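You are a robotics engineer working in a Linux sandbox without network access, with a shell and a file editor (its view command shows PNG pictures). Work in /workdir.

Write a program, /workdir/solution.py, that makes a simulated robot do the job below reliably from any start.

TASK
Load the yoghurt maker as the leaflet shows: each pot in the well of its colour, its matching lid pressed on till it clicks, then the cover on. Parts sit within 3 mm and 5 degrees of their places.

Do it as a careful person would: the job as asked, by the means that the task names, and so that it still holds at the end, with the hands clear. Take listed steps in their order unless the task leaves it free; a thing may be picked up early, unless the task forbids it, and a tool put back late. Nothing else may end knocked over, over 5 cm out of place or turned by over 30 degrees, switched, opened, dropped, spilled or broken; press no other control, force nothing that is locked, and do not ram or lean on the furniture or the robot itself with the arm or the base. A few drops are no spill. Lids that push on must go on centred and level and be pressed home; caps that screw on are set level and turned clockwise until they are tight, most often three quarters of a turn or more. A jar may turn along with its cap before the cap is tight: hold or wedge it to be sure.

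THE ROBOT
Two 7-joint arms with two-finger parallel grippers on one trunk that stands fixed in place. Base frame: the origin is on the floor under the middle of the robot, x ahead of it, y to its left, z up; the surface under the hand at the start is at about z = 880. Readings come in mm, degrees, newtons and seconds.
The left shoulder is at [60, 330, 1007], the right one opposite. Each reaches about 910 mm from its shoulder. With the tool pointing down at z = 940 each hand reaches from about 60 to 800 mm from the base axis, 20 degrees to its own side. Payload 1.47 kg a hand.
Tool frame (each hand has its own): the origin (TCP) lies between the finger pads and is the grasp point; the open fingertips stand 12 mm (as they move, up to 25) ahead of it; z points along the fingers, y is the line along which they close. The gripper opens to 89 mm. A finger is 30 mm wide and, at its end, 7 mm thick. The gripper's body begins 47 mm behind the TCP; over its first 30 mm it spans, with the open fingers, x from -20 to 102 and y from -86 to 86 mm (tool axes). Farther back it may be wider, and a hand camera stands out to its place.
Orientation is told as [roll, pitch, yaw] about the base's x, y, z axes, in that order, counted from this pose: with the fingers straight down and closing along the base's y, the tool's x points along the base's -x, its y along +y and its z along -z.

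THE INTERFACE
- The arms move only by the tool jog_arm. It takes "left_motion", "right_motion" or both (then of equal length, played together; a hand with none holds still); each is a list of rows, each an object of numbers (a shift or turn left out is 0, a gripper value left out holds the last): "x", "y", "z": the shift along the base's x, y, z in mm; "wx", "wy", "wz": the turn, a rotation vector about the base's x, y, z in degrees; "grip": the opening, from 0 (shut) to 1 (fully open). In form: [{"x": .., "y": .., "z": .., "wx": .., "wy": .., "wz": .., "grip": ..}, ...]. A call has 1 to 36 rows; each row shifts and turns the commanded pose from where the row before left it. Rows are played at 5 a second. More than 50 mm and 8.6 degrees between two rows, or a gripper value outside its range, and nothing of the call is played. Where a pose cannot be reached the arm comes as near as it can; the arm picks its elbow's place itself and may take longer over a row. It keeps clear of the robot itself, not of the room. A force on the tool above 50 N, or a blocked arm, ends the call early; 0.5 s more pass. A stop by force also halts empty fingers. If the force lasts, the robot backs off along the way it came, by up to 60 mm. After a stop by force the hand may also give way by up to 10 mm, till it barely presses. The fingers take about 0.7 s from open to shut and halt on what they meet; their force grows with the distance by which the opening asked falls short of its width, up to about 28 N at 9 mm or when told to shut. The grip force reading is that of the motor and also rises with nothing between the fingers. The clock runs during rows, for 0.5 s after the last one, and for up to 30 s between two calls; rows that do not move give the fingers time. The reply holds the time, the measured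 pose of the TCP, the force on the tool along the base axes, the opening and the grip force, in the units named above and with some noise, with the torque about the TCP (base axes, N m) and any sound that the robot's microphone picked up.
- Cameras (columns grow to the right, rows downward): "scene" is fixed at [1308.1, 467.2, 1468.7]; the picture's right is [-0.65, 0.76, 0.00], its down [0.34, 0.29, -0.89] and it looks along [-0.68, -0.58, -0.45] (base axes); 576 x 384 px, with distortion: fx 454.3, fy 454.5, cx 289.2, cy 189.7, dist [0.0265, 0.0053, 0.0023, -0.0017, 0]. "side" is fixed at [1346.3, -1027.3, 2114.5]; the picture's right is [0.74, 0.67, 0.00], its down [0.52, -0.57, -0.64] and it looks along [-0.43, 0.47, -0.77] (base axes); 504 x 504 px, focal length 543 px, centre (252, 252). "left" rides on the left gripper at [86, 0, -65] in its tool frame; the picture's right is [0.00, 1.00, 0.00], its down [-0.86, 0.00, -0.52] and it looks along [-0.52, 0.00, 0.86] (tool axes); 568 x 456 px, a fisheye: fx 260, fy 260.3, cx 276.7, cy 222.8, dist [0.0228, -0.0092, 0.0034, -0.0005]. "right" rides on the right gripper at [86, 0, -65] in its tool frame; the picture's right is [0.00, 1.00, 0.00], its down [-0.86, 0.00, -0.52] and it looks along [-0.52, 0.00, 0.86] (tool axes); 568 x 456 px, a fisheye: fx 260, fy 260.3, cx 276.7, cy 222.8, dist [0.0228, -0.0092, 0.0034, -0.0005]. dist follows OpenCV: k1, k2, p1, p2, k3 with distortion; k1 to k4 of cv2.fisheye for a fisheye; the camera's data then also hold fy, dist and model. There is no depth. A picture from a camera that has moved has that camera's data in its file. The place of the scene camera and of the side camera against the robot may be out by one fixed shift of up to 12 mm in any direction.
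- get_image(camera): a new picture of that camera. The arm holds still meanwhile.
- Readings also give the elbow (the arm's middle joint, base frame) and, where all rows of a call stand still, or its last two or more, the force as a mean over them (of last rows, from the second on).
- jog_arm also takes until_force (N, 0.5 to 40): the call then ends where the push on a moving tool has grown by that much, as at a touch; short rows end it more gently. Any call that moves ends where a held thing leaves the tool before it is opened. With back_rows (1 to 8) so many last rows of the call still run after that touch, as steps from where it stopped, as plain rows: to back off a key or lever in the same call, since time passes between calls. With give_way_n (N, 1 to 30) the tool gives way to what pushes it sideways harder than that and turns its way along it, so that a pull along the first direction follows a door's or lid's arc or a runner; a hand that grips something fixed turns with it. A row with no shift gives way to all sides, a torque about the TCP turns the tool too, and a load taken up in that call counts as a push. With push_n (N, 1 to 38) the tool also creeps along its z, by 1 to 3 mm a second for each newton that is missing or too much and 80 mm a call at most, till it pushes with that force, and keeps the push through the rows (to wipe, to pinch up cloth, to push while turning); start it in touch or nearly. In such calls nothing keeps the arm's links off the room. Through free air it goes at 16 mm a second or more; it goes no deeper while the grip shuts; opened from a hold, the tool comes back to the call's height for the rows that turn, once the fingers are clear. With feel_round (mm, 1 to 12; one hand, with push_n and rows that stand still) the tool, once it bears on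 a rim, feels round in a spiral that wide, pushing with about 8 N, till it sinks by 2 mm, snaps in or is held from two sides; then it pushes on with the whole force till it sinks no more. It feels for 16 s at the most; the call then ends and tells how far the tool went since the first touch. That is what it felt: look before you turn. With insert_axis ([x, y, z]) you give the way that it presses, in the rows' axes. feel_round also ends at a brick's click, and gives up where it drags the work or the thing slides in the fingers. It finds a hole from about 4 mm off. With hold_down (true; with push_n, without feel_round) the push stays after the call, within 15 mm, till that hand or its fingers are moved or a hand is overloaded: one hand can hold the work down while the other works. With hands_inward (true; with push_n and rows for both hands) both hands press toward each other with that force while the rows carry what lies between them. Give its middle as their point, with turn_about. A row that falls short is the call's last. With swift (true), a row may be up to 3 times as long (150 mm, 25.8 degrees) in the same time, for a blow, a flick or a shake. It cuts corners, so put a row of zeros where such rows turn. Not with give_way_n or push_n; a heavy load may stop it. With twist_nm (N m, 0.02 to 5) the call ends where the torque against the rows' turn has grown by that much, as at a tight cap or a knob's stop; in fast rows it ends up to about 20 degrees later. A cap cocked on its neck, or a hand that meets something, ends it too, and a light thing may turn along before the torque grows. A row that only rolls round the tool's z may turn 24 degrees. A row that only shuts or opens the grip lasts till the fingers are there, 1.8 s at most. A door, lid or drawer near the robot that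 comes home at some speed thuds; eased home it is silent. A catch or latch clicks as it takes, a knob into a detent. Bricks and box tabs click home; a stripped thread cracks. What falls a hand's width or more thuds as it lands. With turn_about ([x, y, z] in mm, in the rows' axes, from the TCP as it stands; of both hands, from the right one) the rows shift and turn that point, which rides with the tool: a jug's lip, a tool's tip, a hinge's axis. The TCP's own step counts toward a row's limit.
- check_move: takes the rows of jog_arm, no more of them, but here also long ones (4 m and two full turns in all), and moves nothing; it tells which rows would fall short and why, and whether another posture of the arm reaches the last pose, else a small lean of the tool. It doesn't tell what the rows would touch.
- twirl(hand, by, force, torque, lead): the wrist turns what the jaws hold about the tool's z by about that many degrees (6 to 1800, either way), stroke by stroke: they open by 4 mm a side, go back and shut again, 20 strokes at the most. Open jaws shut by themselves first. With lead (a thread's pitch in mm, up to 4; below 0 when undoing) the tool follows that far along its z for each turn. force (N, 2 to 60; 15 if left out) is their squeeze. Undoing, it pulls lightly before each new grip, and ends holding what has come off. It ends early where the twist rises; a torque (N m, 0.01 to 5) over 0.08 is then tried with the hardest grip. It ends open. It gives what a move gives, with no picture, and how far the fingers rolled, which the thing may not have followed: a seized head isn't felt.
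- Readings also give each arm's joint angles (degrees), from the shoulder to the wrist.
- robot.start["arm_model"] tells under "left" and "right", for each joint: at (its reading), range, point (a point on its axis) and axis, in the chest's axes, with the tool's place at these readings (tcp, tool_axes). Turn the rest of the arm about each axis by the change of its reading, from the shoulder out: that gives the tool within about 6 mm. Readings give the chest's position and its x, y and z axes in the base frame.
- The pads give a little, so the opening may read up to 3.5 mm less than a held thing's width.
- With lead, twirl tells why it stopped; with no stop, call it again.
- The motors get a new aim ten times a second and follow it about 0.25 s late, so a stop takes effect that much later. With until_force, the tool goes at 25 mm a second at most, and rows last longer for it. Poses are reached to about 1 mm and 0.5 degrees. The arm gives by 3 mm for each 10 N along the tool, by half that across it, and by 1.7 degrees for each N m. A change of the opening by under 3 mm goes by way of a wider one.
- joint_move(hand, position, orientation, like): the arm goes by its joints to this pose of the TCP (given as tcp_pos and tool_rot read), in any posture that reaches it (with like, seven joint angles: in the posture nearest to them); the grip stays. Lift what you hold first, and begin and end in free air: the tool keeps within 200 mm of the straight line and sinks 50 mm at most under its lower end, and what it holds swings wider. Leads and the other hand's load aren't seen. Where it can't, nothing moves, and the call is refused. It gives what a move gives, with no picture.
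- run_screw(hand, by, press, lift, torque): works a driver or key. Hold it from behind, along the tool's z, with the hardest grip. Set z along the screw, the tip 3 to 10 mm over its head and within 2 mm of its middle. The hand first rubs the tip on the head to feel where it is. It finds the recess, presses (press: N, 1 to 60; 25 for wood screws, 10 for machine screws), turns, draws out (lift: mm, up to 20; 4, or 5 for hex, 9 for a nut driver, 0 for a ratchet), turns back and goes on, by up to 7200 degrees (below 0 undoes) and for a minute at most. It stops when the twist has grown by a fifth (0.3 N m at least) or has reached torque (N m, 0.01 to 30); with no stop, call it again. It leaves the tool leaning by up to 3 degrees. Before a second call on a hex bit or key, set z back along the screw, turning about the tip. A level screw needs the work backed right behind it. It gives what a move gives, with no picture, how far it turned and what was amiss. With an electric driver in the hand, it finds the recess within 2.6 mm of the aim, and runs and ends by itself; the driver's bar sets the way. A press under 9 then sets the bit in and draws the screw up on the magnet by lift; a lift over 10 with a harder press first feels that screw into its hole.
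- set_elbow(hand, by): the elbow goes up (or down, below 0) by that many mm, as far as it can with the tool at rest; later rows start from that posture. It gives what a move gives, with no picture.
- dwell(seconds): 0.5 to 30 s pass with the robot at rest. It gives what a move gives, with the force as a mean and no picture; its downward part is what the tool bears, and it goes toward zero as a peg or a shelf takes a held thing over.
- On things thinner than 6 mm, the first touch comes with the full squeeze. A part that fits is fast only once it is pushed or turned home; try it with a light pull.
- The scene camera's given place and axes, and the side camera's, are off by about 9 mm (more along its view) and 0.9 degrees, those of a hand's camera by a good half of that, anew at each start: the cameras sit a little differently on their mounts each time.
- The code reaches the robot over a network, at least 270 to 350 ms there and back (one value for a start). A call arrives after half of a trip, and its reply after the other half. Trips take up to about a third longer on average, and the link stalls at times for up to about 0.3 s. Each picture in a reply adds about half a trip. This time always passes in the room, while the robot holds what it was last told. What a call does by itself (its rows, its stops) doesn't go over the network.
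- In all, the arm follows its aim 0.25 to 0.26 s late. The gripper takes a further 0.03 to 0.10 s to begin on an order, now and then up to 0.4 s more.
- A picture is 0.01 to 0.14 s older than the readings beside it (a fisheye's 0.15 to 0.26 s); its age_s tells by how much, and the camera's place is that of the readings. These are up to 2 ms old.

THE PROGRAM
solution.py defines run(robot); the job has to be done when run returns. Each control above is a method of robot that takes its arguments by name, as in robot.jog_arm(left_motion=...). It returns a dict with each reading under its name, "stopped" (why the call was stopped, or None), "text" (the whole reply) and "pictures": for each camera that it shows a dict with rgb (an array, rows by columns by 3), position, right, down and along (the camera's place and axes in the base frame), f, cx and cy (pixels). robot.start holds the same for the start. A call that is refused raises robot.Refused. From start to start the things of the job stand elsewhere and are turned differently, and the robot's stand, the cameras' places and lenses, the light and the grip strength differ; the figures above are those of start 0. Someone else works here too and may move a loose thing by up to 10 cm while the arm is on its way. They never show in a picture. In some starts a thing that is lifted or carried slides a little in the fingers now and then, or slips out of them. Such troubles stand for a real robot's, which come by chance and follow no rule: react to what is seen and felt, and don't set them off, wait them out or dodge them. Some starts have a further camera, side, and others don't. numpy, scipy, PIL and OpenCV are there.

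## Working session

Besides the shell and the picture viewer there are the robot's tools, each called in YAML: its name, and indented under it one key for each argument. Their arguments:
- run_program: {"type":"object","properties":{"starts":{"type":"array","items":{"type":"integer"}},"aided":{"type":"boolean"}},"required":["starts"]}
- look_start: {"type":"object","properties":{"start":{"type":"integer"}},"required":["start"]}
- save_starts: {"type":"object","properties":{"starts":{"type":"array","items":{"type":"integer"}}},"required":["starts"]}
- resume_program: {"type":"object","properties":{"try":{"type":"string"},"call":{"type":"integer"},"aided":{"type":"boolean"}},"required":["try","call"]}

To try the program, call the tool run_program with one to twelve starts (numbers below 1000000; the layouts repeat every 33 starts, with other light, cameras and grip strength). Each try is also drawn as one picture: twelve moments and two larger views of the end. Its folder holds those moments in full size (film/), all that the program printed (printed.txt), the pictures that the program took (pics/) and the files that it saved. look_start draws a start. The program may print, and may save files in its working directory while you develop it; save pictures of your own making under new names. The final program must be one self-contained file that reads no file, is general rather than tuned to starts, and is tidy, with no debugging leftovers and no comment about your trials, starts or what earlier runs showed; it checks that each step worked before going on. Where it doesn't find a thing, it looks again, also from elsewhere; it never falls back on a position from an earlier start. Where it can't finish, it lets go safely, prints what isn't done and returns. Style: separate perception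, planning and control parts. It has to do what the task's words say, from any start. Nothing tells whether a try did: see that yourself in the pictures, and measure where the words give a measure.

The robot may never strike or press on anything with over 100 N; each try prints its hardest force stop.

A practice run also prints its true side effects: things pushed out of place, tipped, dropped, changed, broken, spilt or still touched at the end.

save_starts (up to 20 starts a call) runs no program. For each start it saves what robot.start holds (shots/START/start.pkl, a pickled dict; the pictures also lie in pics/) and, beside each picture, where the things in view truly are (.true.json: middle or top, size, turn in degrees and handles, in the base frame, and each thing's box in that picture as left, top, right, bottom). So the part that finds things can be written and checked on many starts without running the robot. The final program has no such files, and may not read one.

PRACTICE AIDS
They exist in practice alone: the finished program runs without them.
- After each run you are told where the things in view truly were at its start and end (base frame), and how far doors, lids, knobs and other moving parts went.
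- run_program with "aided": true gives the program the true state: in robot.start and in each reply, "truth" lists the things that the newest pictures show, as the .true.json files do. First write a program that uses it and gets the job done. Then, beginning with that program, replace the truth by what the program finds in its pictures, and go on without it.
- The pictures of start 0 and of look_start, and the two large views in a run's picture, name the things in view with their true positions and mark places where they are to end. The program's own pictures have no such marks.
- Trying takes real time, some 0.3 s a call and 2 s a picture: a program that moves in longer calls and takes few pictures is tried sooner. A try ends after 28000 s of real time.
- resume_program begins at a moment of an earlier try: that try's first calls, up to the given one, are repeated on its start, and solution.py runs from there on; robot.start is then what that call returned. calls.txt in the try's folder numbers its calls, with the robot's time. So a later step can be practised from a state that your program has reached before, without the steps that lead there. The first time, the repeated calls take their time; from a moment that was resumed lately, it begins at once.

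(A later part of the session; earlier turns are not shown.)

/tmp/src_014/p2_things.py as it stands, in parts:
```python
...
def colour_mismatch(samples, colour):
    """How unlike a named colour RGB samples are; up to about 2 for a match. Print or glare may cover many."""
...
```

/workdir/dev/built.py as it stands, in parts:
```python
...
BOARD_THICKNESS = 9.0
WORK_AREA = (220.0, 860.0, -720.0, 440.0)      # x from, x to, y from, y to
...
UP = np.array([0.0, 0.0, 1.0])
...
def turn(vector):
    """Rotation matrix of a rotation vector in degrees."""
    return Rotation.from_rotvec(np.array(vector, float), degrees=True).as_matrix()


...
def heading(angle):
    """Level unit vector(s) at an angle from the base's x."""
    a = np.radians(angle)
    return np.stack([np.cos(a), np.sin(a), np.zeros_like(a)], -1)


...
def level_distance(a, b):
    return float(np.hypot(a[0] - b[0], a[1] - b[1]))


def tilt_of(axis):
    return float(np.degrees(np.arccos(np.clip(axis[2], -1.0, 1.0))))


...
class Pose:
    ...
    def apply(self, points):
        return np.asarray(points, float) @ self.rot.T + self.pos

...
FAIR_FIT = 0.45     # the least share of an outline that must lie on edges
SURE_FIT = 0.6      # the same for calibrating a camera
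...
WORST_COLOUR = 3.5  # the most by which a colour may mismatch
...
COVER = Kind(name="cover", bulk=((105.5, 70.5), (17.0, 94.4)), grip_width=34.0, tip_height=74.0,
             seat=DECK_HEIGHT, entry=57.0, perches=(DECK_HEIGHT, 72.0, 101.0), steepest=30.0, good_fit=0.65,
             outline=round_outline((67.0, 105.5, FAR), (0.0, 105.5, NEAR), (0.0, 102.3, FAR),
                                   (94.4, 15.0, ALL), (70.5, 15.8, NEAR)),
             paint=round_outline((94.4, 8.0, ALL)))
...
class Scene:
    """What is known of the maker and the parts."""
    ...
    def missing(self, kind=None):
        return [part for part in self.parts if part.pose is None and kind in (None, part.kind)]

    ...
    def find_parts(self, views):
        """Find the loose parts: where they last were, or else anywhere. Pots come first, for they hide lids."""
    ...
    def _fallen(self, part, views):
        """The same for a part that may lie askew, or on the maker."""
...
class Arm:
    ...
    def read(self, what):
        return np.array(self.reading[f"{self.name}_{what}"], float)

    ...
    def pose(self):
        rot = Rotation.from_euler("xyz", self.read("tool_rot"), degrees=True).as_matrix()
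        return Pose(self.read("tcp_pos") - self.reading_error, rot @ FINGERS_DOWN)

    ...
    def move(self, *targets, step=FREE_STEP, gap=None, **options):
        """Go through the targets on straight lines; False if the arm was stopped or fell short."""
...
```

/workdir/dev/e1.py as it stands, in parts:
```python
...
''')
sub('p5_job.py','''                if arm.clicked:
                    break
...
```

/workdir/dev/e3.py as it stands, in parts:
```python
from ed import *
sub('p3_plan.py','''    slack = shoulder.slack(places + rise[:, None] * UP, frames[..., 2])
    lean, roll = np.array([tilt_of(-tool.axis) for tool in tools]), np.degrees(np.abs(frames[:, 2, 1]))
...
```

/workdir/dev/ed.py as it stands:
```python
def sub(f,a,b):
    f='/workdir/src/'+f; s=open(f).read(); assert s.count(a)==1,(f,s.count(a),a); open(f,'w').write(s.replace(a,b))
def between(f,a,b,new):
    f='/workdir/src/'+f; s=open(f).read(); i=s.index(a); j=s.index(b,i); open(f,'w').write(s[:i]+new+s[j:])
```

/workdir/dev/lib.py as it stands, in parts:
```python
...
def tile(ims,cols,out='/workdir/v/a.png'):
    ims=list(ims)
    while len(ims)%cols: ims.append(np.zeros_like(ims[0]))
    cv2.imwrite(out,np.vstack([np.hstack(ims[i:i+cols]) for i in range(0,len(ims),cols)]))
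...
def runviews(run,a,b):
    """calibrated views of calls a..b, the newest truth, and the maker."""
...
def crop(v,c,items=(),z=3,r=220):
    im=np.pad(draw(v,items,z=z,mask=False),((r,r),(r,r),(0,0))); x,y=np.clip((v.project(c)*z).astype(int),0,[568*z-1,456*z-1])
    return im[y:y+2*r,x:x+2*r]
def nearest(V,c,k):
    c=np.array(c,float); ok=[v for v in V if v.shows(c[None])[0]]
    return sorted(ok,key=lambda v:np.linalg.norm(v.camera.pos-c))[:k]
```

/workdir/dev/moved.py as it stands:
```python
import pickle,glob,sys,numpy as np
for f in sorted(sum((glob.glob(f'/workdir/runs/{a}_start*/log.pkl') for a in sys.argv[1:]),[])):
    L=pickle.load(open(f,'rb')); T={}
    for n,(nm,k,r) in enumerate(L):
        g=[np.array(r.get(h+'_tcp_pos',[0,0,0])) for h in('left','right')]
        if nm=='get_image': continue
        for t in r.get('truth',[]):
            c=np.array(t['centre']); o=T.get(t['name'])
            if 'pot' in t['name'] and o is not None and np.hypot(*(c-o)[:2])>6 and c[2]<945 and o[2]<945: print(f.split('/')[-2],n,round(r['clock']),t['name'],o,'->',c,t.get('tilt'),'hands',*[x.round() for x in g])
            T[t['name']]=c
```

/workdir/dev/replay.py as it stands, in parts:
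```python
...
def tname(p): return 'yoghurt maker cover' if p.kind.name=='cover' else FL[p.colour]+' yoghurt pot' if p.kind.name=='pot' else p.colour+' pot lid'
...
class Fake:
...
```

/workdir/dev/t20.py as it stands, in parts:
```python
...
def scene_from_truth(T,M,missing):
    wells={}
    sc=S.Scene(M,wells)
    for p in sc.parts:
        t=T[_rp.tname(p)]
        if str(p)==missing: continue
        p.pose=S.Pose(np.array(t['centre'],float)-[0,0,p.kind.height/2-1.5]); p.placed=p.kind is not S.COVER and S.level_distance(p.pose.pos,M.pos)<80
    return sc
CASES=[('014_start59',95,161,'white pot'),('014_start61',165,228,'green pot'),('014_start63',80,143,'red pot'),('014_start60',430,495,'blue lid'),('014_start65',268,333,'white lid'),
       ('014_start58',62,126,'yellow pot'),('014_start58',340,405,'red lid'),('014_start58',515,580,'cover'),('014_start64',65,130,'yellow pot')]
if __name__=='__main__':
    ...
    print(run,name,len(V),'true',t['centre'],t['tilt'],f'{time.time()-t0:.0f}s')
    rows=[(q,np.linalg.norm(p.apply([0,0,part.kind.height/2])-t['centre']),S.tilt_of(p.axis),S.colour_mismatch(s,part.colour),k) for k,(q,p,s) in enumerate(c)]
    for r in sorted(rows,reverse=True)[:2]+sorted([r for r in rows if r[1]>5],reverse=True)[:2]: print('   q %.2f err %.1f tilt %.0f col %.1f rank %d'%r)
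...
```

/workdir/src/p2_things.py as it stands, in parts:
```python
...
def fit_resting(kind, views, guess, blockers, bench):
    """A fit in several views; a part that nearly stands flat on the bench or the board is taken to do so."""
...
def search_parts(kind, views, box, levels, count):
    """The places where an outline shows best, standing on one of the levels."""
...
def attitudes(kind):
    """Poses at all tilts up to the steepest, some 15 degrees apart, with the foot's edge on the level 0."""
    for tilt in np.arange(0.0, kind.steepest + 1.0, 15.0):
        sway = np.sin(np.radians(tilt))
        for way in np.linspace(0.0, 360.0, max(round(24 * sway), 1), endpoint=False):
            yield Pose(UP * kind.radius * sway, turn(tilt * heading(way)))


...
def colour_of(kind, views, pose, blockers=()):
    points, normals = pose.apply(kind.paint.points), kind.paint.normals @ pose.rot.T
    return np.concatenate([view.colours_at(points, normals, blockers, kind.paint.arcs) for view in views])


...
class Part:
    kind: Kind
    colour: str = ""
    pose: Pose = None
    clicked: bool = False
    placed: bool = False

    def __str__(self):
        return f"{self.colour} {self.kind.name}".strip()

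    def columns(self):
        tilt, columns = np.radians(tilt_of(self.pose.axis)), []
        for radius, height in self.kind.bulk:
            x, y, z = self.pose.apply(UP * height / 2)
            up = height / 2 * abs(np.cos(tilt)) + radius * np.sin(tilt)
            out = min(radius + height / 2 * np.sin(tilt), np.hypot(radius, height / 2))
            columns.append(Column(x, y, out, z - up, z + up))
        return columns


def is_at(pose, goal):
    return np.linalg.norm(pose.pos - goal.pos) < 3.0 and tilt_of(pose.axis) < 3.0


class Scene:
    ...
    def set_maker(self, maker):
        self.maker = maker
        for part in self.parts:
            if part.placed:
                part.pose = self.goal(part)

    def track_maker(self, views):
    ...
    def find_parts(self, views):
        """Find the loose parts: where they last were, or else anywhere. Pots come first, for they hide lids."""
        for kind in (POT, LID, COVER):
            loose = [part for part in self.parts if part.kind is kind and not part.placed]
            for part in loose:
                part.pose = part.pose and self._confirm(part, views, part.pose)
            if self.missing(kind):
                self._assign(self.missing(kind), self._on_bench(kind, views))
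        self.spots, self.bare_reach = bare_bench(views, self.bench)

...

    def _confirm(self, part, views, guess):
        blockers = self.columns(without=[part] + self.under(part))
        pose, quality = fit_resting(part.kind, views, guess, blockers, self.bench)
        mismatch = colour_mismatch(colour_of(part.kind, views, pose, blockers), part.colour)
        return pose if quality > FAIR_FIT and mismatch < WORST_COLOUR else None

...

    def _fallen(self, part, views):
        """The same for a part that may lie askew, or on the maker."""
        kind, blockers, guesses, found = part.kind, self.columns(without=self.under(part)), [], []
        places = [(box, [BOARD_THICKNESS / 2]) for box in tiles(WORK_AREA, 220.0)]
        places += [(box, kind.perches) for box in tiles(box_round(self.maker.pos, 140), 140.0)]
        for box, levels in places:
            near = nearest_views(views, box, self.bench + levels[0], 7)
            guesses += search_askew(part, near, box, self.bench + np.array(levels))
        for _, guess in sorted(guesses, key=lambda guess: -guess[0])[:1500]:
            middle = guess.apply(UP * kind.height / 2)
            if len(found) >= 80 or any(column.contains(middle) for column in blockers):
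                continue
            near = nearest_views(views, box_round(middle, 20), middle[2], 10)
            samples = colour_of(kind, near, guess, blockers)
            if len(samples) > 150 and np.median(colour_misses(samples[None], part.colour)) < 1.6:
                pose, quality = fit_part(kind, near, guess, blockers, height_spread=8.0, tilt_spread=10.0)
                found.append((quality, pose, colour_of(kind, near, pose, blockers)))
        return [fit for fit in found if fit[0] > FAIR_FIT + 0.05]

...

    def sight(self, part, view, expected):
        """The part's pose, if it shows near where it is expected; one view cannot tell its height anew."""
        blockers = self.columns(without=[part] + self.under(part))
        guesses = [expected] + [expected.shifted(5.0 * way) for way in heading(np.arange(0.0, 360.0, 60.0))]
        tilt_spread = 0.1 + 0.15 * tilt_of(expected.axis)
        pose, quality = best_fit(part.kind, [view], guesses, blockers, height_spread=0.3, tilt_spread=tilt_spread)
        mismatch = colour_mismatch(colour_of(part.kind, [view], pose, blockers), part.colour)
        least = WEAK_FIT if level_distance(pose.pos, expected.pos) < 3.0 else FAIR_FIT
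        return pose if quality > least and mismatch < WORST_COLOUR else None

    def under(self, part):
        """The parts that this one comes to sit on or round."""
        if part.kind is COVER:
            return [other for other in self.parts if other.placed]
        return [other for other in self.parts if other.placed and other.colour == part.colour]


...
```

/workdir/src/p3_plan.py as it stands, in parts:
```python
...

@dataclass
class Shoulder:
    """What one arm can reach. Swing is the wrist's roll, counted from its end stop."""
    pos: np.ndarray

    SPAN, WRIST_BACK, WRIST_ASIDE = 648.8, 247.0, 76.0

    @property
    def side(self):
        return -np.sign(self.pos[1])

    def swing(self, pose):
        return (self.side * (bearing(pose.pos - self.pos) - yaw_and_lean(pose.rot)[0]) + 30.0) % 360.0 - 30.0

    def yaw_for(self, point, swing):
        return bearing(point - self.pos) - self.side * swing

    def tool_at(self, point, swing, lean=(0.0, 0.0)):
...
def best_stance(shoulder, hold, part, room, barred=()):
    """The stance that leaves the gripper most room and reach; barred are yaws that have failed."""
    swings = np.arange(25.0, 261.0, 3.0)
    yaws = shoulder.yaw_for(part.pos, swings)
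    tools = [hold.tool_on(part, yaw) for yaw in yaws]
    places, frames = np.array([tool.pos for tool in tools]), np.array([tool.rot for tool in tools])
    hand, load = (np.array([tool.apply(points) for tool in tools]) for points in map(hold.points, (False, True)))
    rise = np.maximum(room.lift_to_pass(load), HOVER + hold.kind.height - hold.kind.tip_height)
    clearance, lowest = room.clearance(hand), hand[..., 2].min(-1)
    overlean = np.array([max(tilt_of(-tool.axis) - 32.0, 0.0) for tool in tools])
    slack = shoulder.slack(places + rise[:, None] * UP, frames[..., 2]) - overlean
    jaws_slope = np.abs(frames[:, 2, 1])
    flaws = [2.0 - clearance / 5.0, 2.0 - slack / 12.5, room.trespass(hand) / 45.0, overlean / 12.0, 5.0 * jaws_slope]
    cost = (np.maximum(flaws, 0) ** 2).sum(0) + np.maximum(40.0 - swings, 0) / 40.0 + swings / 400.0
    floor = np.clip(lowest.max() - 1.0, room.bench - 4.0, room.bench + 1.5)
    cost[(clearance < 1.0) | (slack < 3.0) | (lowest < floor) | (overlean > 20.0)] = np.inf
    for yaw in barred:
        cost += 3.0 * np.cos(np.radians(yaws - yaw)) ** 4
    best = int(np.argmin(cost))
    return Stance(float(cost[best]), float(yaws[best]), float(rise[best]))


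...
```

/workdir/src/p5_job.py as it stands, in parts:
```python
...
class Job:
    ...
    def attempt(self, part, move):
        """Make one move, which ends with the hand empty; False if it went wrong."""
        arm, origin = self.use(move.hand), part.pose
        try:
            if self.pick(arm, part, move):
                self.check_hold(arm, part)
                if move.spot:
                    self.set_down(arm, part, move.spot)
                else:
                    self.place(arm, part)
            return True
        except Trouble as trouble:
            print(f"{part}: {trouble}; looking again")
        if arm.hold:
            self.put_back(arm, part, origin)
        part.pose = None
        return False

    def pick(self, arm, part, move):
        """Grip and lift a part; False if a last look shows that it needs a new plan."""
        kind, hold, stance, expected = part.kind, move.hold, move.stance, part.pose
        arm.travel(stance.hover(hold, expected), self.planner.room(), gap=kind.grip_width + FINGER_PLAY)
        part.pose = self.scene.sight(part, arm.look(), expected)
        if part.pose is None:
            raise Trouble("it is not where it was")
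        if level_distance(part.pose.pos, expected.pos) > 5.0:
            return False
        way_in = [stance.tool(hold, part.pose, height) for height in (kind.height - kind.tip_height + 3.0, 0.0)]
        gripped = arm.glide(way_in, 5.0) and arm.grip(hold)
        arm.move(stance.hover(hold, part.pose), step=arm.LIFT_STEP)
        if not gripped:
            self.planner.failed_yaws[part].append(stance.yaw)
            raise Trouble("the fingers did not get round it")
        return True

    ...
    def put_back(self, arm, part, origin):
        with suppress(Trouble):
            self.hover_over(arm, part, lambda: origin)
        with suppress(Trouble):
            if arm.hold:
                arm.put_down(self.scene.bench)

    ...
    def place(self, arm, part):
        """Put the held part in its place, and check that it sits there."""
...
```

```bash
cd /workdir; python3 dev/show.py 015_start67 55 61 | cut -c1-260; echo; python3 dev/show.py 015_start72 39 44 | cut -c1-260; echo;  python3 dev/show.py 015_start73 99 105 | cut -c1-260; echo; python3 dev/show.py 015_start71 234 250 J| cut -c1-420
```

```text
55 133 r 0 d [0 0 0] p [ 340.4 -419.3 1168.2] e [ 0.2  0.2 -0.4] [0.0, 0.0, -58.2] F [-0.6, -0.2, -0.6] g 88.7 right 200.0 right hand out of reach, approached as far as the arm can: row 1
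56 136 r 14 d [ -19.   490.1 -141.2] p [ 320.3   71.7 1027.2] e [-1.1  0.9  0.2] [0.0, -0.3, 16.9] F [0.4, 0.8, 0.8] g 66.9
57 pic right
58 140 r 11 d [ -0.8  -0.7 -49.8] p [319.6  69.7 976.2] e [ 0.1 -1.3 -1.2] [0.0, -0.3, 16.9] F [0.3, -0.1, 0.1] g 66.9 5.0
59 143 r 10 d [  1.    0.4 -40. ] p [320.7  69.5 936.7] e [ 0.1 -0.6  0.5] [0.1, 0.4, 16.9] F [-1.0, 0.7, -0.2] g 66.9 5.0
60 144 r 1 d [0 0 0] p [320.7  69.5 937. ] e [0.  0.  0.3] [0.2, 0.4, 16.9] F [0.5, 0.1, 0.8] g 0.0
61 146 r 1 d [0 0 0] p [320.8  69.5 937. ] e [0.1 0.  0. ] [0.2, 0.4, 16.9] F [0.3, 0.2, -0.1] g 67.2

39 102 l 11 d [234.5 285.3 -72.3] p [ 698.   207.9 1031.9] e [ 0.  -1.4  1.4] [-0.1, -4.1, 41.8] F [-0.4, -1.4, 1.1] g 66.7
40 pic left
41 105 l 10 d [  0.7   0.4 -40.7] p [697.6 209.2 990.6] e [-1.1  0.9 -0.6] [-0.1, -4.1, 41.8] F [-0.2, -0.6, 0.2] g 66.7 5.0
42 107 l 10 d [ -0.7   2.5 -42.4] p [698.  210.4 981. ] e [ 1.1 -1.3 32.8] [-0.6, -4.2, 41.3] F [0.5, 0.3, 1.2] g 67.4 5.0 TOUCH
43 109 l 5 d [-1.1  1.3 49.2] p [ 696.2  212.3 1030.2] e [-0.7  0.6  0. ] [0.5, -4.0, 41.7] F [-0.1, 0.3, 0.1] g 67.0
44 112 l 12 d [-356.3  210.   140.7] p [ 341.7  423.4 1168.4] e [ 1.8  1.1 -2.5] [0.7, 0.0, 58.2] F [-0.3, -0.1, -1.1] g 88.6

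99 239 r 13 d [-330.  -277.8  141.5] p [ 341.9 -421.2 1168.3] e [ 0.3  0.4 -1.4] [0.1, 0.2, -57.9] F [0.2, -0.1, 0.2] g 88.8
100 242 l 11 d [ 269.8 -246.  -141.7] p [ 611.9  172.6 1028.6] e [ 2.2 -2.2  0.4] [0.1, 0.0, 36.3] F [-0.2, -0.5, -0.4] g 67.6
101 pic left
102 246 l 10 d [  0.2   1.  -41. ] p [609.3 174.3 986.7] e [-2.8  0.7 -0.9] [0.1, 0.0, 36.3] F [-0.7, 0.5, -0.4] g 67.6 5.0
103 248 l 9 d [  0.7   1.8 -39.7] p [610.2 177.3 947.4] e [0.2 1.2 0.4] [0.1, 0.0, 36.3] F [-0.1, -0.6, -0.4] g 67.6 5.0
104 250 l 1 d [0 0 0] p [610.2 177.3 947.3] e [ 0.   0.  -0.1] [0.1, 0.0, 36.3] F [0.0, 0.6, -0.6] g 0.1
105 252 l 1 d [0 0 0] p [610.2 177.3 947.3] e [0. 0. 0.] [0.1, 0.0, 36.3] F [0.5, -0.9, 0.0] g 67.0

234 566 r 8 d [-0.3 -0.8 91. ] p [ 415.5  154.8 1027.5] e [-0.5  0.3 -0.6] [0.1, 0.2, 13.6] F [-0.5, 0.6, -2.3] g 55.9 J [38, 27, 22, 72, -10, 82, -134] [ 188. -210. 1246.]
235 pic right
236 568 r 0 d [0 0 0] p [ 415.6  154.6 1027.4] e [ 0.1 -0.2 -0.1] [0.1, 0.2, 13.5] F [0.5, -0.1, -2.6] g 55.9 J [38, 27, 22, 72, -10, 82, -134] [ 188. -210. 1246.] right 200.0 right hand out of reach, approached as far as the arm can: row 1
237 575 r 28 d [ 157.4 -389.5    0.8] p [ 572.2 -229.7 1035.6] e [-0.8  5.2  7.4] [1.1, -0.5, -28.7] F [-2.9, 8.5, 8.0] g 55.9 J [7, 8, 4, 97, 0, 75, -140] [ 151. -314. 1290.]
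238 576 r 4 d [ 0.8 -5.2 -7.4] p [ 573.5 -230.9 1036. ] e [0.5 4.  7.8] [0.4, -0.7, -29.3] F [-4.4, 11.1, 15.8] g 55.9 J [7, 8, 4, 96, -1, 75, -139] [ 154. -314. 1290.]
239 581 r 19 d [-157.   385.7   -7.8] p [ 416.6  144.7 1012.7] e [  0.1 -10.1 -15.5] [-1.4, 0.1, 13.0] F [-0.2, 0.2, -2.0] g 55.9 J [38, 26, 22, 76, -11, 80, -134] [ 186. -206. 1247.]
240 583 r 6 d [-0.1 10.1 15.5] p [ 416.6  154.5 1028.1] e [ 0.1 -0.3 -0.1] [-0.3, -0.7, 13.6] F [0.4, -0.2, -2.3] g 55.9 J [38, 27, 22, 73, -11, 82, -134] [ 188. -205. 1245.]
241 pic right
242 595 r 7 d [1.3 0.  1.9] p [ 417.3  155.  1030.7] e [-0.6  0.5  0.7] [-0.1, 8.1, 13.5] F [-0.2, -0.3, -2.9] g 55.9 J [38, 36, 23, 58, -8, 94, -136] [ 214. -183. 1216.]
243 pic right
244 601 r 12 d [ 8.  -3.3 -7.1] p [ 424.7  151.5 1022.7] e [-0.6 -0.2 -0.9] [-0.6, 24.9, -19.4] F [-0.3, 0.8, -2.7] g 55.9 J [32, 40, 22, 55, 9, 96, -110] [ 240. -193. 1194.]
245 pic right
246 605 r 7 d [-2.4 -0.1  1.8] p [ 422.4  151.7 1024.9] e [0.1 0.3 0.4] [-0.6, 32.4, -25.3] F [-0.4, -0.1, -1.9] g 55.9 J [28, 40, 24, 58, 16, 95, -107] [ 247. -207. 1201.]
247 pic right
248 613 r 35 d [   0.     0.  -101.6] p [422.5 151.2 933. ] e [ 0.1 -0.5  9.7] [-0.6, 32.4, -25.3] F [0.4, 0.5, -2.0] g 55.9 J [26, 40, 24, 72, 16, 82, -112] [ 253. -209. 1199.] 4.0 TOUCH
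249 614 r 1 d [0 0 0] p [422.6 151.4 933.4] e [0.1 0.2 0.4] [-0.6, 32.4, -25.3] F [0.4, -0.7, -0.5] g 67.2 J [26, 40, 24, 72, 16, 82, -112] [ 253. -209. 1199.]
250 617 r 8 d [ 0.8  0.3 91.8] p [ 422.4  151.2 1024.2] e [-1.  -0.5 -1. ] [-0.4, 32.9, -25.3] F [0.1, 0.7, 0.6] g 67.2 J [27, 40, 25, 58, 16, 95, -107] [ 250. -208. 1201.]
```

```bash
cd /workdir; tail -42 runs/015_start69/fits.txt | grep -v "True$" | cut -c1-150; echo; tail -60 runs/015_start73/fits.txt | grep -v "lid\|cover" | cut -c1-150 | tail -24; python3 dev/moved.py 015
```

```text
359 plan blue lid right cost 0.4 pitch 0 
361 sight blue lid OK q 0.90 d [ 0.6 -0.6 -0.1] tilt 0.0/0 err [-0.2 -0.5  1.6] col 0.2
366  hand blue lid OK q 1.00 d [ 0.1 -0.3 -0.8] tilt 0.7/0 err [ 0.5 -1.   0.9] 
368  hand blue lid OK q 0.88 d [ 0.2 -0.3 -0.3] tilt 1.4/1 err [-0.4 -1.8  1.2] 
368   maker True q 0.84 [ 657.8 -330.6  881.5] 30.1
375 sight blue lid OK q 0.74 d [0.2 0.5 0. ] tilt 0.0/0 err [-0.4 -1.2  1.7] col 0.1
375 plan cover right cost 0.4 pitch -4 
377 sight cover OK q 0.76 d [-0.1  0.  -0.2] tilt 0.1/0 err [-0.4 -0.4  1.5] col 0.0
382  hand cover OK q 0.70 d [ 0.1 -0.4 -0.3] tilt 0.6/0 err [ 0.2 -0.5  1.3] 
406   maker True q 0.63 [ 657.8 -330.4  881.5] 30.1
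406 found 
     cover: MISSING
427   maker True q 0.64 [ 657.8 -330.3  881.5] 30.1
427 found 
     cover: MISSING
447   maker True q 0.66 [ 657.8 -330.3  881.5] 30.1
447 found 
     cover: MISSING
447 strays 
     yellow pot: tilt 0.0/0 err [ 0.1 -1.2  1.5]True 
     red pot: tilt 0.0/0 err [ 0.2 -1.2  1.5]True 
     white pot: tilt 0.0/0 err [-0.1 -1.3  1.5]True 
     brown pot: tilt 0.0/0 err [-0.5 -0.4  1.5]True 
     blue pot: tilt 0.0/0 err [-1.6 -0.4  1.5]True 
     green pot: tilt 0.0/0 err [-1.3 -1.3  1.5]True 
     yellow lid: tilt 0.0/0 err [ 0.1 -1.2  1.6]True 
     red lid: tilt 0.0/0 err [ 0.2 -1.2  1.6]True 
     white lid: tilt 0.0/0 err [-0.1 -1.3  1.6]True 
     brown lid: tilt 0.0/0 err [-0.5 -0.4  1.6]True 
     blue lid: tilt 0.0/0 err [-1.6 -0.4  1.6]True 
     green lid: tilt 0.0/0 err [-1.3 -1.3  1.6]True 
     cover: tilt 28.4/18 err [213.5 526.9 -24.4]False
447 plan cover left cost inf pitch 0 
470   maker True q 0.64 [ 657.5 -330.2  881.5] 30.0
470 found 
     cover: tilt 28.0/18 err [217.2 524.6 -26.4]
470 plan cover left cost inf pitch 0 
493   maker True q 0.64 [ 657.7 -330.5  881.5] 30.1
493 found 
     cover: tilt 27.7/18 err [222.2 522.4 -29.8]
493 plan cover left cost inf pitch 0 

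     brown pot: tilt 0.0/0 err [0.3 0.3 1.7] 
     blue pot: tilt 0.0/0 err [0.6 0.3 1.7] 
     green pot: tilt 0.0/0 err [0.1 0.2 1.7] 
265   maker True q 0.76 [ 608.3 -179.8  881.7] 30.0
265 found 
     white pot: tilt 2.6/49 err [ 212.4 -359.6  -14.6] 
     brown pot: tilt 0.0/0 err [0.3 0.2 1.7] 
     blue pot: tilt 0.0/0 err [0.6 0.2 1.7] 
     green pot: tilt 0.0/0 err [ 0.1 -0.   1.7] 
265 plan white pot left cost inf pitch 0 
289   maker True q 0.76 [ 608.4 -179.8  881.7] 30.0
289 found 
     white pot: tilt 3.9/49 err [ 210.9 -358.6  -13.9] 
     brown pot: tilt 0.0/0 err [0.  0.3 1.7] 
     blue pot: tilt 0.0/0 err [0.3 0.4 1.7] 
     green pot: tilt 0.0/0 err [0.2 0.1 1.7] 
289 plan white pot left cost inf pitch 0 
311   maker True q 0.77 [ 608.4 -179.8  881.7] 30.0
311 found 
     white pot: tilt 6.7/49 err [ 211.2 -358.8  -13.3] 
     brown pot: tilt 0.0/0 err [0.2 0.2 1.7] 
     blue pot: tilt 0.0/0 err [0.4 0.1 1.7] 
     green pot: tilt 0.0/0 err [0.3 0.1 1.7] 
311 plan white pot left cost inf pitch 0 
015_start66 320 689 red pot lid [528. -91. 909.] -> [ 515. -101.  909.] 90 hands [ 341.  419. 1171.] [ 559.  -51. 1005.]
015_start66 393 846 white pot lid [603. 289. 934.] -> [379.  -3. 934.] 1 hands [378.  -3. 954.] [ 343. -423. 1171.]
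015_start67 58 140 lemon yoghurt pot [321.  70. 916.] -> [253.  80. 916.] 0 hands [ 342.  420. 1169.] [320.  70. 976.]
015_start67 221 488 chocolate yoghurt pot [ 315. -176.  922.] -> [ 291. -178.  908.] 90 hands [ 341.  422. 1171.] [ 301. -170.  934.]
015_start69 147 356 pistachio yoghurt pot [349.  25. 922.] -> [338.   6. 908.] 90 hands [ 340.  421. 1171.] [341.  11. 935.]
015_start70 64 160 lemon yoghurt pot [ 324. -170.  922.] -> [ 346. -164.  908.] 90 hands [ 343.  420. 1172.] [ 340. -170.  935.]
015_start71 81 194 strawberry yoghurt pot [342. -36. 922.] -> [361. -51. 908.] 90 hands [ 342.  422. 1171.] [351. -50. 935.]
015_start71 239 581 lemon yoghurt pot [ 534. -130.  940.] -> [496. -57. 921.] 162 hands [ 341.  420. 1171.] [ 417.  145. 1013.]
015_start71 239 581 red pot lid [497.  -7. 897.] -> [446.  98. 888.] 0 hands [ 341.  420. 1171.] [ 417.  145. 1013.]
015_start71 310 751 white pot lid [466. 262. 895.] -> [469. 269. 895.] 14 hands [ 340.  421. 1170.] [459. 262. 959.]
015_start72 41 105 lemon yoghurt pot [697. 211. 925.] -> [695. 161. 925.] 0 hands [698. 209. 991.] [ 340. -422. 1169.]
015_start72 316 714 yellow pot lid [611. -46. 934.] -> [617. -39. 897.] 0 hands [ 344.  421. 1170.] [611. -46. 951.]
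015_start73 102 246 strawberry yoghurt pot [610. 175. 925.] -> [556. 151. 925.] 0 hands [609. 174. 987.] [ 342. -421. 1168.]
015_start73 166 387 plain yoghurt pot [527.  83. 925.] -> [524.  89. 925.] 0 hands [ 338.  419. 1169.] [ 527.   84. 1028.]
```

```bash
cd /workdir; grep -n "white pot\|strays\|found" runs/015_start73/fits.txt | tail -22 | cut -c1-130; sed -n 30,60p dev/lib.py; cd dev; sed -i "s/('014_start64',65,130,'yellow pot')\]/('014_start64',65,130,'yellow pot'),\n ('015_start73',200,265,'white pot'),('015_start69',386,447,'cover'),('015_start66',322,385,'red lid')]/" t20.py; OMP_NUM_THREADS=1 timeout 500 python3 t20.py 9 & OMP_NUM_THREADS=1 timeout 500 python3 t20.py 10; wait
```

```text
49:127 found 
51:     white pot: tilt 0.0/0 err [0.3 0.1 1.7] 
74:160 plan white pot right cost 0.5 pitch 0 
75:162 sight white pot OK q 0.79 d [-0.1  0.2  0. ] tilt 0.0/0 err [0.2 0.3 1.7] col 0.7
77:187 found 
78:     white pot: tilt 0.0/0 err [ 0.7 -0.4  1.7] 
89:187 plan white pot right cost 0.5 pitch 0 
90:190 sight white pot OK q 0.81 d [-0.3  0.4  0. ] tilt 0.0/0 err [0.4 0.  1.7] col 0.8
91:195  hand white pot OK q 0.83 d [-0.3  0.2  1. ] tilt 0.2/0 err [0.2 0.4 1.7] 
93:221 found 
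94:     white pot: MISSING 
106:243 found 
107:     white pot: MISSING 
119:265 found 
120:     white pot: tilt 2.6/49 err [ 212.4 -359.6  -14.6] 
131:265 plan white pot left cost inf pitch 0 
133:289 found 
134:     white pot: tilt 3.9/49 err [ 210.9 -358.6  -13.9] 
145:289 plan white pot left cost inf pitch 0 
147:311 found 
148:     white pot: tilt 6.7/49 err [ 211.2 -358.8  -13.3] 
159:311 plan white pot left cost inf pitch 0 
    V=loadviews(f'{run}_start{s}')
    return [mkview(v,C[v['arm']]) for v in V if v['tag']!='still'],S.Pose(C['pos'],C['rot']),load(s)[1]
import replay as _rp
FLV=_rp.FL
def cases(run,what):
    """(fit record, view, kind, expected, truth) for each recorded fit."""
    F=_rp.Fake(run)
    for f in pickle.load(open(f'/workdir/runs/{run}/fits.pkl','rb')):
        if f['what'].strip()!=what: continue
        r=F.full(f['n']); v=S.View(list(r['pictures'].values())[0],f['gap'],np.zeros(6)); v.camera=S.Pose(*f['camera'])
        w=f['part'].split(); kind={'pot':S.POT,'lid':S.LID,'cover':S.COVER}[w[-1]]
        name='yoghurt maker cover' if kind is S.COVER else FLV[w[0]]+' yoghurt pot' if kind is S.POT else w[0]+' pot lid'
        yield f,v,kind,S.Pose(*f['expected']),F.truth.get(name)
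import re
def runviews(run,a,b):
    """calibrated views of calls a..b, the newest truth, and the maker."""
    F=_rp.Fake(run); txt=open(F.dir+'/fits.txt').read().split('\n'); cal=[l for l in txt if ' calib ' in l][-2:]
    mounts=dict(zip(('right','left'),[json.loads(re.search(r'\[.*?\]',l)[0]) for l in cal])); V=[]
    for n in range(1,min(b+1,len(F.L))):
        for t in F.L[n][2].get('truth',[]): F.truth[t['name']]=dict(t,n=n)
        if F.L[n][0]=='get_image' and n>=a: h=F.L[n][1]['camera']; V.append(S.View(F.full(n)['pictures'][h],88.7,np.array(mounts[h])))
    l=[l for l in txt if ' maker True' in l and int(l.split()[0])<=b][-1]; m=re.search(r'\[(.*)\] (\S+)',l)
    return V,F.truth,S.Pose(np.array(m[1].split(),float),S.turn(S.UP*float(m[2])))
def crop(v,c,items=(),z=3,r=220):
    im=np.pad(draw(v,items,z=z,mask=False),((r,r),(r,r),(0,0))); x,y=np.clip((v.project(c)*z).astype(int),0,[568*z-1,456*z-1])
    return im[y:y+2*r,x:x+2*r]
def nearest(V,c,k):
    c=np.array(c,float); ok=[v for v in V if v.shows(c[None])[0]]
    return sorted(ok,key=lambda v:np.linalg.norm(v.camera.pos-c))[:k]
015_start69 cover 30 true [649.0, -342.0, 1000.0] 18 45s
   q 0.58 err 569.1 tilt 28 col 0.0 rank 0
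   q 0.48 err 687.0 tilt 29 col 0.0 rank 48
   q 0.58 err 569.1 tilt 28 col 0.0 rank 0
   q 0.48 err 687.0 tilt 29 col 0.0 rank 48
   best false at [array([840. , 184.8, 934.1])] first good rank 1
015_start73 white pot 30 true [611.0, -264.0, 947.0] 49 124s
   q 0.69 err 1.4 tilt 49 col 0.8 rank 60
   q 0.69 err 1.4 tilt 49 col 0.8 rank 66
   q 0.51 err 472.6 tilt 58 col 0.6 rank 25
   q 0.48 err 373.4 tilt 61 col 1.0 rank 1
   best false at [array([ 580.6, -708.6,  910.2])] first good rank 60
```

```bash
cd /workdir/dev; cat > t27.py <<'EOF'
from t20 import *
run,a,b,name=CASES[10]; V,T,M=runviews(run,a,b); sc=scene_from_truth(T,M,name); part=sc.missing()[0]; t=T['yoghurt maker cover']; print(t)
S.WORK_AREA=(500,720,-450,-230); old=S.FAIR_FIT; S.FAIR_FIT=0; c=sc._fallen(part,V); S.FAIR_FIT=old
c=sorted(c,key=lambda x:-x[0])
for q,p,s in c[:6]: print(round(q,2),p.apply([0,0,47])-t['centre'],round(S.tilt_of(p.axis)))
p=c[0][1]
tile([crop(v,np.array(t['centre'],float),[(S.COVER.outline,p)],z=2,r=260) for v in nearest(V,t['centre'],4)],2)
EOF
OMP_NUM_THREADS=1 timeout 500 python3 t27.py
```

```text
{'name': 'yoghurt maker cover', 'centre': [649.0, -342.0, 1000.0], 'size': [212.0, 212.0, 94.0], 'yaw': 12.0, 'tilt': 18, 'foot_top_z': [911.0, 1090.0], 'n': 447}
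0.39 [-3.1 -0.6 -0.3] 15
0.39 [-3.1 -0.6 -0.3] 15
0.36 [-3.3  5.4  0.1] 16
0.36 [-3.3  5.4  0.1] 16
0.3 [-6.6 -9.3  0.9] 1
0.29 [ 10.7  11.7 -19.7] 28
```

View /workdir/v/a.png

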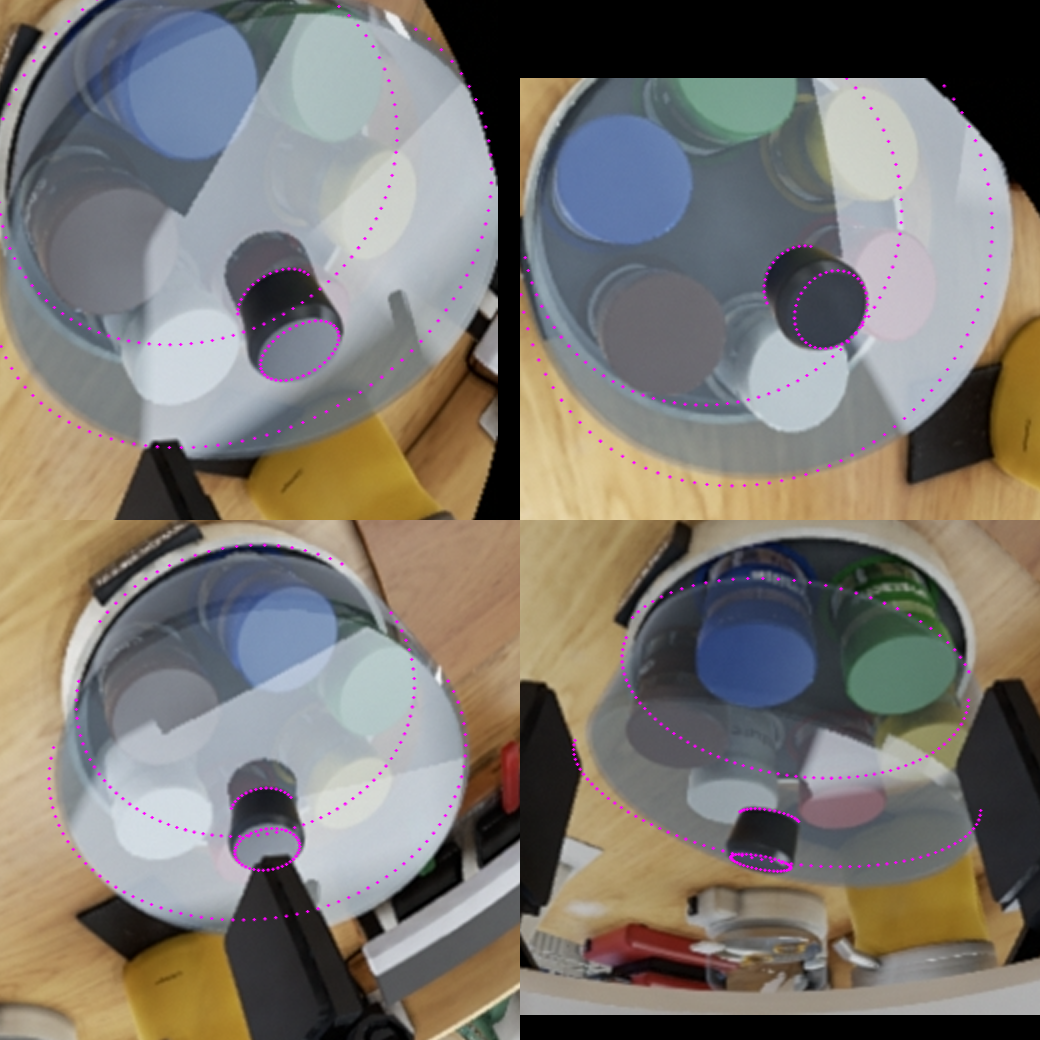

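```bash
cd /workdir/dev; cat > e4.py <<'EOF'
from ed import *
between('p2_things.py','def attitudes(kind):','def search_askew','''def attitudes(kind):
    """Poses at all tilts up to the steepest, the closer the wider the part, with the foot's edge on the level 0."""
    step = 80.0 / np.sqrt(kind.radius)
    for tilt in np.arange(0.0, kind.steepest + 2.0, step):
        sway = np.sin(np.radians(tilt))
        for way in np.linspace(0.0, 360.0, max(round(360.0 * sway / step), 1), endpoint=False):
            yield Pose(UP * kind.radius * sway, turn(tilt * heading(way)))


''')
EOF
python3 e4.py; OMP_NUM_THREADS=1 timeout 500 python3 t27.py
```

```text
{'name': 'yoghurt maker cover', 'centre': [649.0, -342.0, 1000.0], 'size': [212.0, 212.0, 94.0], 'yaw': 12.0, 'tilt': 18, 'foot_top_z': [911.0, 1090.0], 'n': 447}
0.7 [ 0.2 -0.   1.5] 18
0.7 [ 0.2 -0.   1.5] 18
0.7 [ 0.2 -0.   1.5] 18
0.7 [ 0.2 -0.1  1.5] 18
0.39 [-3.2 -0.5 -0.1] 15
0.39 [-3.2 -0.5 -0.1] 15
```

```bash
cd /workdir/dev; cat > t28.py <<'EOF'
from t20 import *
import re
def first(run):
    txt=open(f'/workdir/runs/{run}/fits.txt').read().split('\n'); n=int([l for l in txt if ' found' in l][0].split()[0]); 
    n2=int([l for l in txt if ' maker True' in l][0].split()[0])
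    V,T,_=runviews(run,1,n) if 0 else (None,None,None)
    V,_,M=runviews(run,1,n2); F=_rp.Fake(run); T={}
    for k in range(n+1):
        for t in F.L[k][2].get('truth',[]): T[t['name']]=t
    cnt=sum(1 for k in range(1,n+1) if F.L[k][0]=='get_image')
    return V[:cnt],T,M
FR=S.fit_resting
for run in sys.argv[1:]:
    V,T,M=first(run); sc=S.Scene(M,{}); log=[]
    def fr(kind,*a): r=FR(kind,*a); log.append((kind,*r)); return r
    S.fit_resting=fr; t0=time.time(); sc.find_parts(V); out=[]
    for K in (S.POT,S.LID,S.COVER):
        cs=[np.array(T[_rp.tname(p)]['centre']) for p in sc.parts if p.kind is K]
        tr=[q for k,p,q in log if k is K and min(S.level_distance(p.pos,c) for c in cs)<8]; fa=[q for k,p,q in log if k is K and min(S.level_distance(p.pos,c) for c in cs)>=8]
        out.append(f"{K.name} true {min(tr):.2f} false {max(fa,default=0):.2f}")
    err=max(S.level_distance(p.pose.pos,T[_rp.tname(p)]['centre']) if p.pose else 999 for p in sc.parts)
    print(run,*out,f'worst {err:.1f}',f'{time.time()-t0:.0f}s',flush=True)
EOF
export OMP_NUM_THREADS=1; timeout 560 python3 t28.py $(cd ../runs; ls -d 012_* 013_start5[0-4]) & timeout 560 python3 t28.py $(cd ../runs; ls -d 013_start5[5-7] 015_*); wait
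```

```text
Traceback (most recent call last):
  File "/workdir/dev/t28.py", line 14, in <module>
    V,T,M=first(run); sc=S.Scene(M,{}); log=[]
          ~~~~~^^^^^
  File "/workdir/dev/t28.py", line 7, in first
    V,_,M=runviews(run,1,n2); F=_rp.Fake(run); T={}
                                ^^^
NameError: name '_rp' is not defined
Traceback (most recent call last):
  File "/workdir/dev/t28.py", line 14, in <module>
    V,T,M=first(run); sc=S.Scene(M,{}); log=[]
          ~~~~~^^^^^
  File "/workdir/dev/t28.py", line 7, in first
    V,_,M=runviews(run,1,n2); F=_rp.Fake(run); T={}
                                ^^^
NameError: name '_rp' is not defined
```

```bash
cd /workdir/dev; sed -i 's/^import re$/import re, replay as _rp/' t28.py; export OMP_NUM_THREADS=1; timeout 560 python3 t28.py $(cd ../runs; ls -d 012_* 013_start5[0-4]) & timeout 560 python3 t28.py $(cd ../runs; ls -d 013_start5[5-7] 015_*); wait
```

```text
013_start55 pot true 0.73 false 0.35 lid true 0.67 false 0.53 cover true 0.73 false 0.28 worst 2.1 43s
012_start34 pot true 0.68 false 0.33 lid true 0.67 false 0.47 cover true 0.67 false 0.27 worst 1.8 44s
013_start56 pot true 0.79 false 0.41 lid true 0.60 false 0.44 cover true 0.74 false 0.26 worst 1.9 45s
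012_start37 pot true 0.79 false 0.41 lid true 0.71 false 0.52 cover true 0.75 false 0.28 worst 1.6 47s
013_start57 pot true 0.84 false 0.30 lid true 0.79 false 0.47 cover true 0.79 false 0.30 worst 1.3 46s
012_start38 pot true 0.68 false 0.27 lid true 0.61 false 0.50 cover true 0.77 false 0.28 worst 1.4 44s
015_start66 pot true 0.68 false 0.46 lid true 0.74 false 0.53 cover true 0.75 false 0.28 worst 0.9 49s
012_start40 pot true 0.70 false 0.28 lid true 0.66 false 0.54 cover true 0.78 false 0.29 worst 1.2 48s
015_start67 pot true 0.74 false 0.42 lid true 0.68 false 0.52 cover true 0.76 false 0.31 worst 1.7 47s
012_start41 pot true 0.64 false 0.27 lid true 0.71 false 0.56 cover true 0.76 false 0.28 worst 1.7 50s
015_start68 pot true 0.70 false 0.30 lid true 0.71 false 0.48 cover true 0.78 false 0.29 worst 2.7 49s
012_start42 pot true 0.62 false 0.29 lid true 0.76 false 0.53 cover true 0.77 false 0.29 worst 1.0 54s
015_start69 pot true 0.70 false 0.36 lid true 0.62 false 0.49 cover true 0.74 false 0.30 worst 1.8 52s
012_start43 pot true 0.68 false 0.32 lid true 0.56 false 0.45 cover true 0.76 false 0.30 worst 1.0 52s
015_start70 pot true 0.81 false 0.38 lid true 0.63 false 0.56 cover true 0.77 false 0.29 worst 1.2 54s
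012_start44 pot true 0.67 false 0.29 lid true 0.68 false 0.51 cover true 0.77 false 0.28 worst 2.0 49s
015_start71 pot true 0.67 false 0.36 lid true 0.56 false 0.48 cover true 0.71 false 0.28 worst 1.2 48s
013_start50 pot true 0.79 false 0.30 lid true 0.74 false 0.51 cover true 0.80 false 0.28 worst 0.9 48s
015_start72 pot true 0.73 false 0.30 lid true 0.79 false 0.54 cover true 0.72 false 0.29 worst 1.1 49s
013_start51 pot true 0.69 false 0.25 lid true 0.68 false 0.52 cover true 0.72 false 0.26 worst 1.8 47s
013_start53 pot true 0.74 false 0.31 lid true 0.72 false 0.47 cover true 0.78 false 0.28 worst 0.9 53s
015_start73 pot true 0.74 false 0.54 lid true 0.69 false 0.46 cover true 0.77 false 0.31 worst 1.7 55s
```

```bash
cd /workdir/dev; cat > e5.py <<'EOF'
from ed import *
sub('p2_things.py','''    pose: Pose = None
    clicked: bool = False
    placed: bool = False

    def __str__(self):
        return f"{self.colour} {self.kind.name}".strip()
''','''    pose: Pose = None       # None while it is missing
    lost_at: Pose = None    # where it went missing
    clicked: bool = False
    placed: bool = False

    def __str__(self):
        return f"{self.colour} {self.kind.name}".strip()

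    def lose(self, near):
        self.pose, self.lost_at = None, near
''')
sub('p2_things.py','''def is_at(pose, goal):''','''@dataclass
class Candidate:
    """Something in the pictures that may be a missing part."""
    pose: Pose
    quality: float
    evidence: float
    colours: np.ndarray

    def merit_as(self, part):
        """0 if it cannot be that part. Far from where the part went missing, only a sure fit will do."""
        far = part.lost_at and level_distance(part.lost_at.pos, self.pose.pos) > 180.0
        if self.quality < (SURE_FIT if far else FAIR_FIT):
            return 0.0
        return max(WORST_COLOUR - colour_mismatch(self.colours, part.colour), 0.0) * self.evidence


def is_at(pose, goal):''')
between('p2_things.py','''            loose = [part for part in self.parts if part.kind is kind and not part.placed]''','''            if self.missing(kind):''','''            for part in self.parts:
                if part.kind is kind and part.pose and not part.placed:
                    self._confirm(part, views)
''')
between('p2_things.py','    def _confirm(self, part, views, guess):','    def _fallen','''    def _confirm(self, part, views):
        blockers = self.columns(without=[part] + self.under(part))
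        part.pose, quality = fit_resting(part.kind, views, part.pose, blockers, self.bench)
        mismatch = colour_mismatch(colour_of(part.kind, views, part.pose, blockers), part.colour)
        if quality < FAIR_FIT or mismatch > WORST_COLOUR:
            part.lose(part.pose)

    def _on_bench(self, kind, views):
        """Candidates of a kind that stand on the bench or the board."""
        columns, found = self.columns(), []
        for score, guess in search_parts(kind, views, WORK_AREA, [self.bench, self.bench + BOARD_THICKNESS], 24):
            free = all(level_distance(guess.pos, (c.x, c.y)) > 0.75 * (c.radius + kind.radius) for c in columns)
            if free and score > 0.12 and len(found) < len(self.missing(kind)) + 3:
                pose, quality = fit_resting(kind, views, guess, columns, self.bench)
                if quality > FAIR_FIT:
                    found.append(Candidate(pose, quality, score * quality, colour_of(kind, views, pose, columns)))
        return found

''')
sub('p2_things.py','"""The same for a part that may lie askew, or on the maker."""','"""Candidates for a part that may lie askew, or on the maker."""')
between('p2_things.py','                found.append((quality, pose, colour_of(kind, near','    def sight(self','''                found.append(Candidate(pose, quality, quality, colour_of(kind, near, pose, blockers)))
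        return [candidate for candidate in found if candidate.quality > FAIR_FIT + 0.05]

    @staticmethod
    def _assign(parts, candidates):
        merit = np.array([[candidate.merit_as(part) for candidate in candidates] for part in parts])
        for row, col in zip(*linear_sum_assignment(merit, maximize=True)):
            if merit[row, col] > 0.0:
                parts[row].pose = candidates[col].pose

''')
sub('p3_plan.py','cost += 3.0 * np.cos','cost += 1.5 * np.cos')
between('p5_job.py','''                    self.place(arm, part)
            return True''','    def pick(','''                    self.place(arm, part)
                self.planner.failed_yaws[part].clear()
            return True
        except Trouble as trouble:
            print(f"{part}: {trouble}; looking again")
        self.planner.failed_yaws[part].append(move.stance.yaw)
        if arm.hold:
            self.put_back(arm, part, origin)
        part.lose(arm.pose)
        return False

''')
sub('p5_job.py','''            self.planner.failed_yaws[part].append(stance.yaw)
''','')
EOF
python3 e5.py; sed -i 's/for k,(q,p,s) in enumerate(c)\]/for k,(q,p,s) in enumerate(c)]/; s/c=sc._fallen(part,V); S.FAIR_FIT=old/c=[(x.quality,x.pose,x.colours) for x in sc._fallen(part,V)]; S.FAIR_FIT=old/' t20.py
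python3 - <<'EOF'
import numpy as np
from scipy.optimize import linear_sum_assignment as l
print(l(np.array([[] for _ in range(2)]),maximize=True))
EOF
sed -n '/def attempt/,/def check_hold/p' ../src/p5_job.py
```

```text
(array([], dtype=int64), array([], dtype=int64))
    def attempt(self, part, move):
        """Make one move, which ends with the hand empty; False if it went wrong."""
        arm, origin = self.use(move.hand), part.pose
        try:
            if self.pick(arm, part, move):
                self.check_hold(arm, part)
                if move.spot:
                    self.set_down(arm, part, move.spot)
                else:
                    self.place(arm, part)
                self.planner.failed_yaws[part].clear()
            return True
        except Trouble as trouble:
            print(f"{part}: {trouble}; looking again")
        self.planner.failed_yaws[part].append(move.stance.yaw)
        if arm.hold:
            self.put_back(arm, part, origin)
        part.lose(arm.pose)
        return False

    def pick(self, arm, part, move):
        """Grip and lift a part; False if a last look shows that it needs a new plan."""
        kind, hold, stance, expected = part.kind, move.hold, move.stance, part.pose
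        arm.travel(stance.hover(hold, expected), self.planner.room(), gap=kind.grip_width + FINGER_PLAY)
        part.pose = self.scene.sight(part, arm.look(), expected)
        if part.pose is None:
            raise Trouble("it is not where it was")
        if level_distance(part.pose.pos, expected.pos) > 5.0:
            return False
        way_in = [stance.tool(hold, part.pose, height) for height in (kind.height - kind.tip_height + 3.0, 0.0)]
        gripped = arm.glide(way_in, 5.0) and arm.grip(hold)
        arm.move(stance.hover(hold, part.pose), step=arm.LIFT_STEP)
        if not gripped:
            raise Trouble("the fingers did not get round it")
        return True

    def check_hold(self, arm, part):
```

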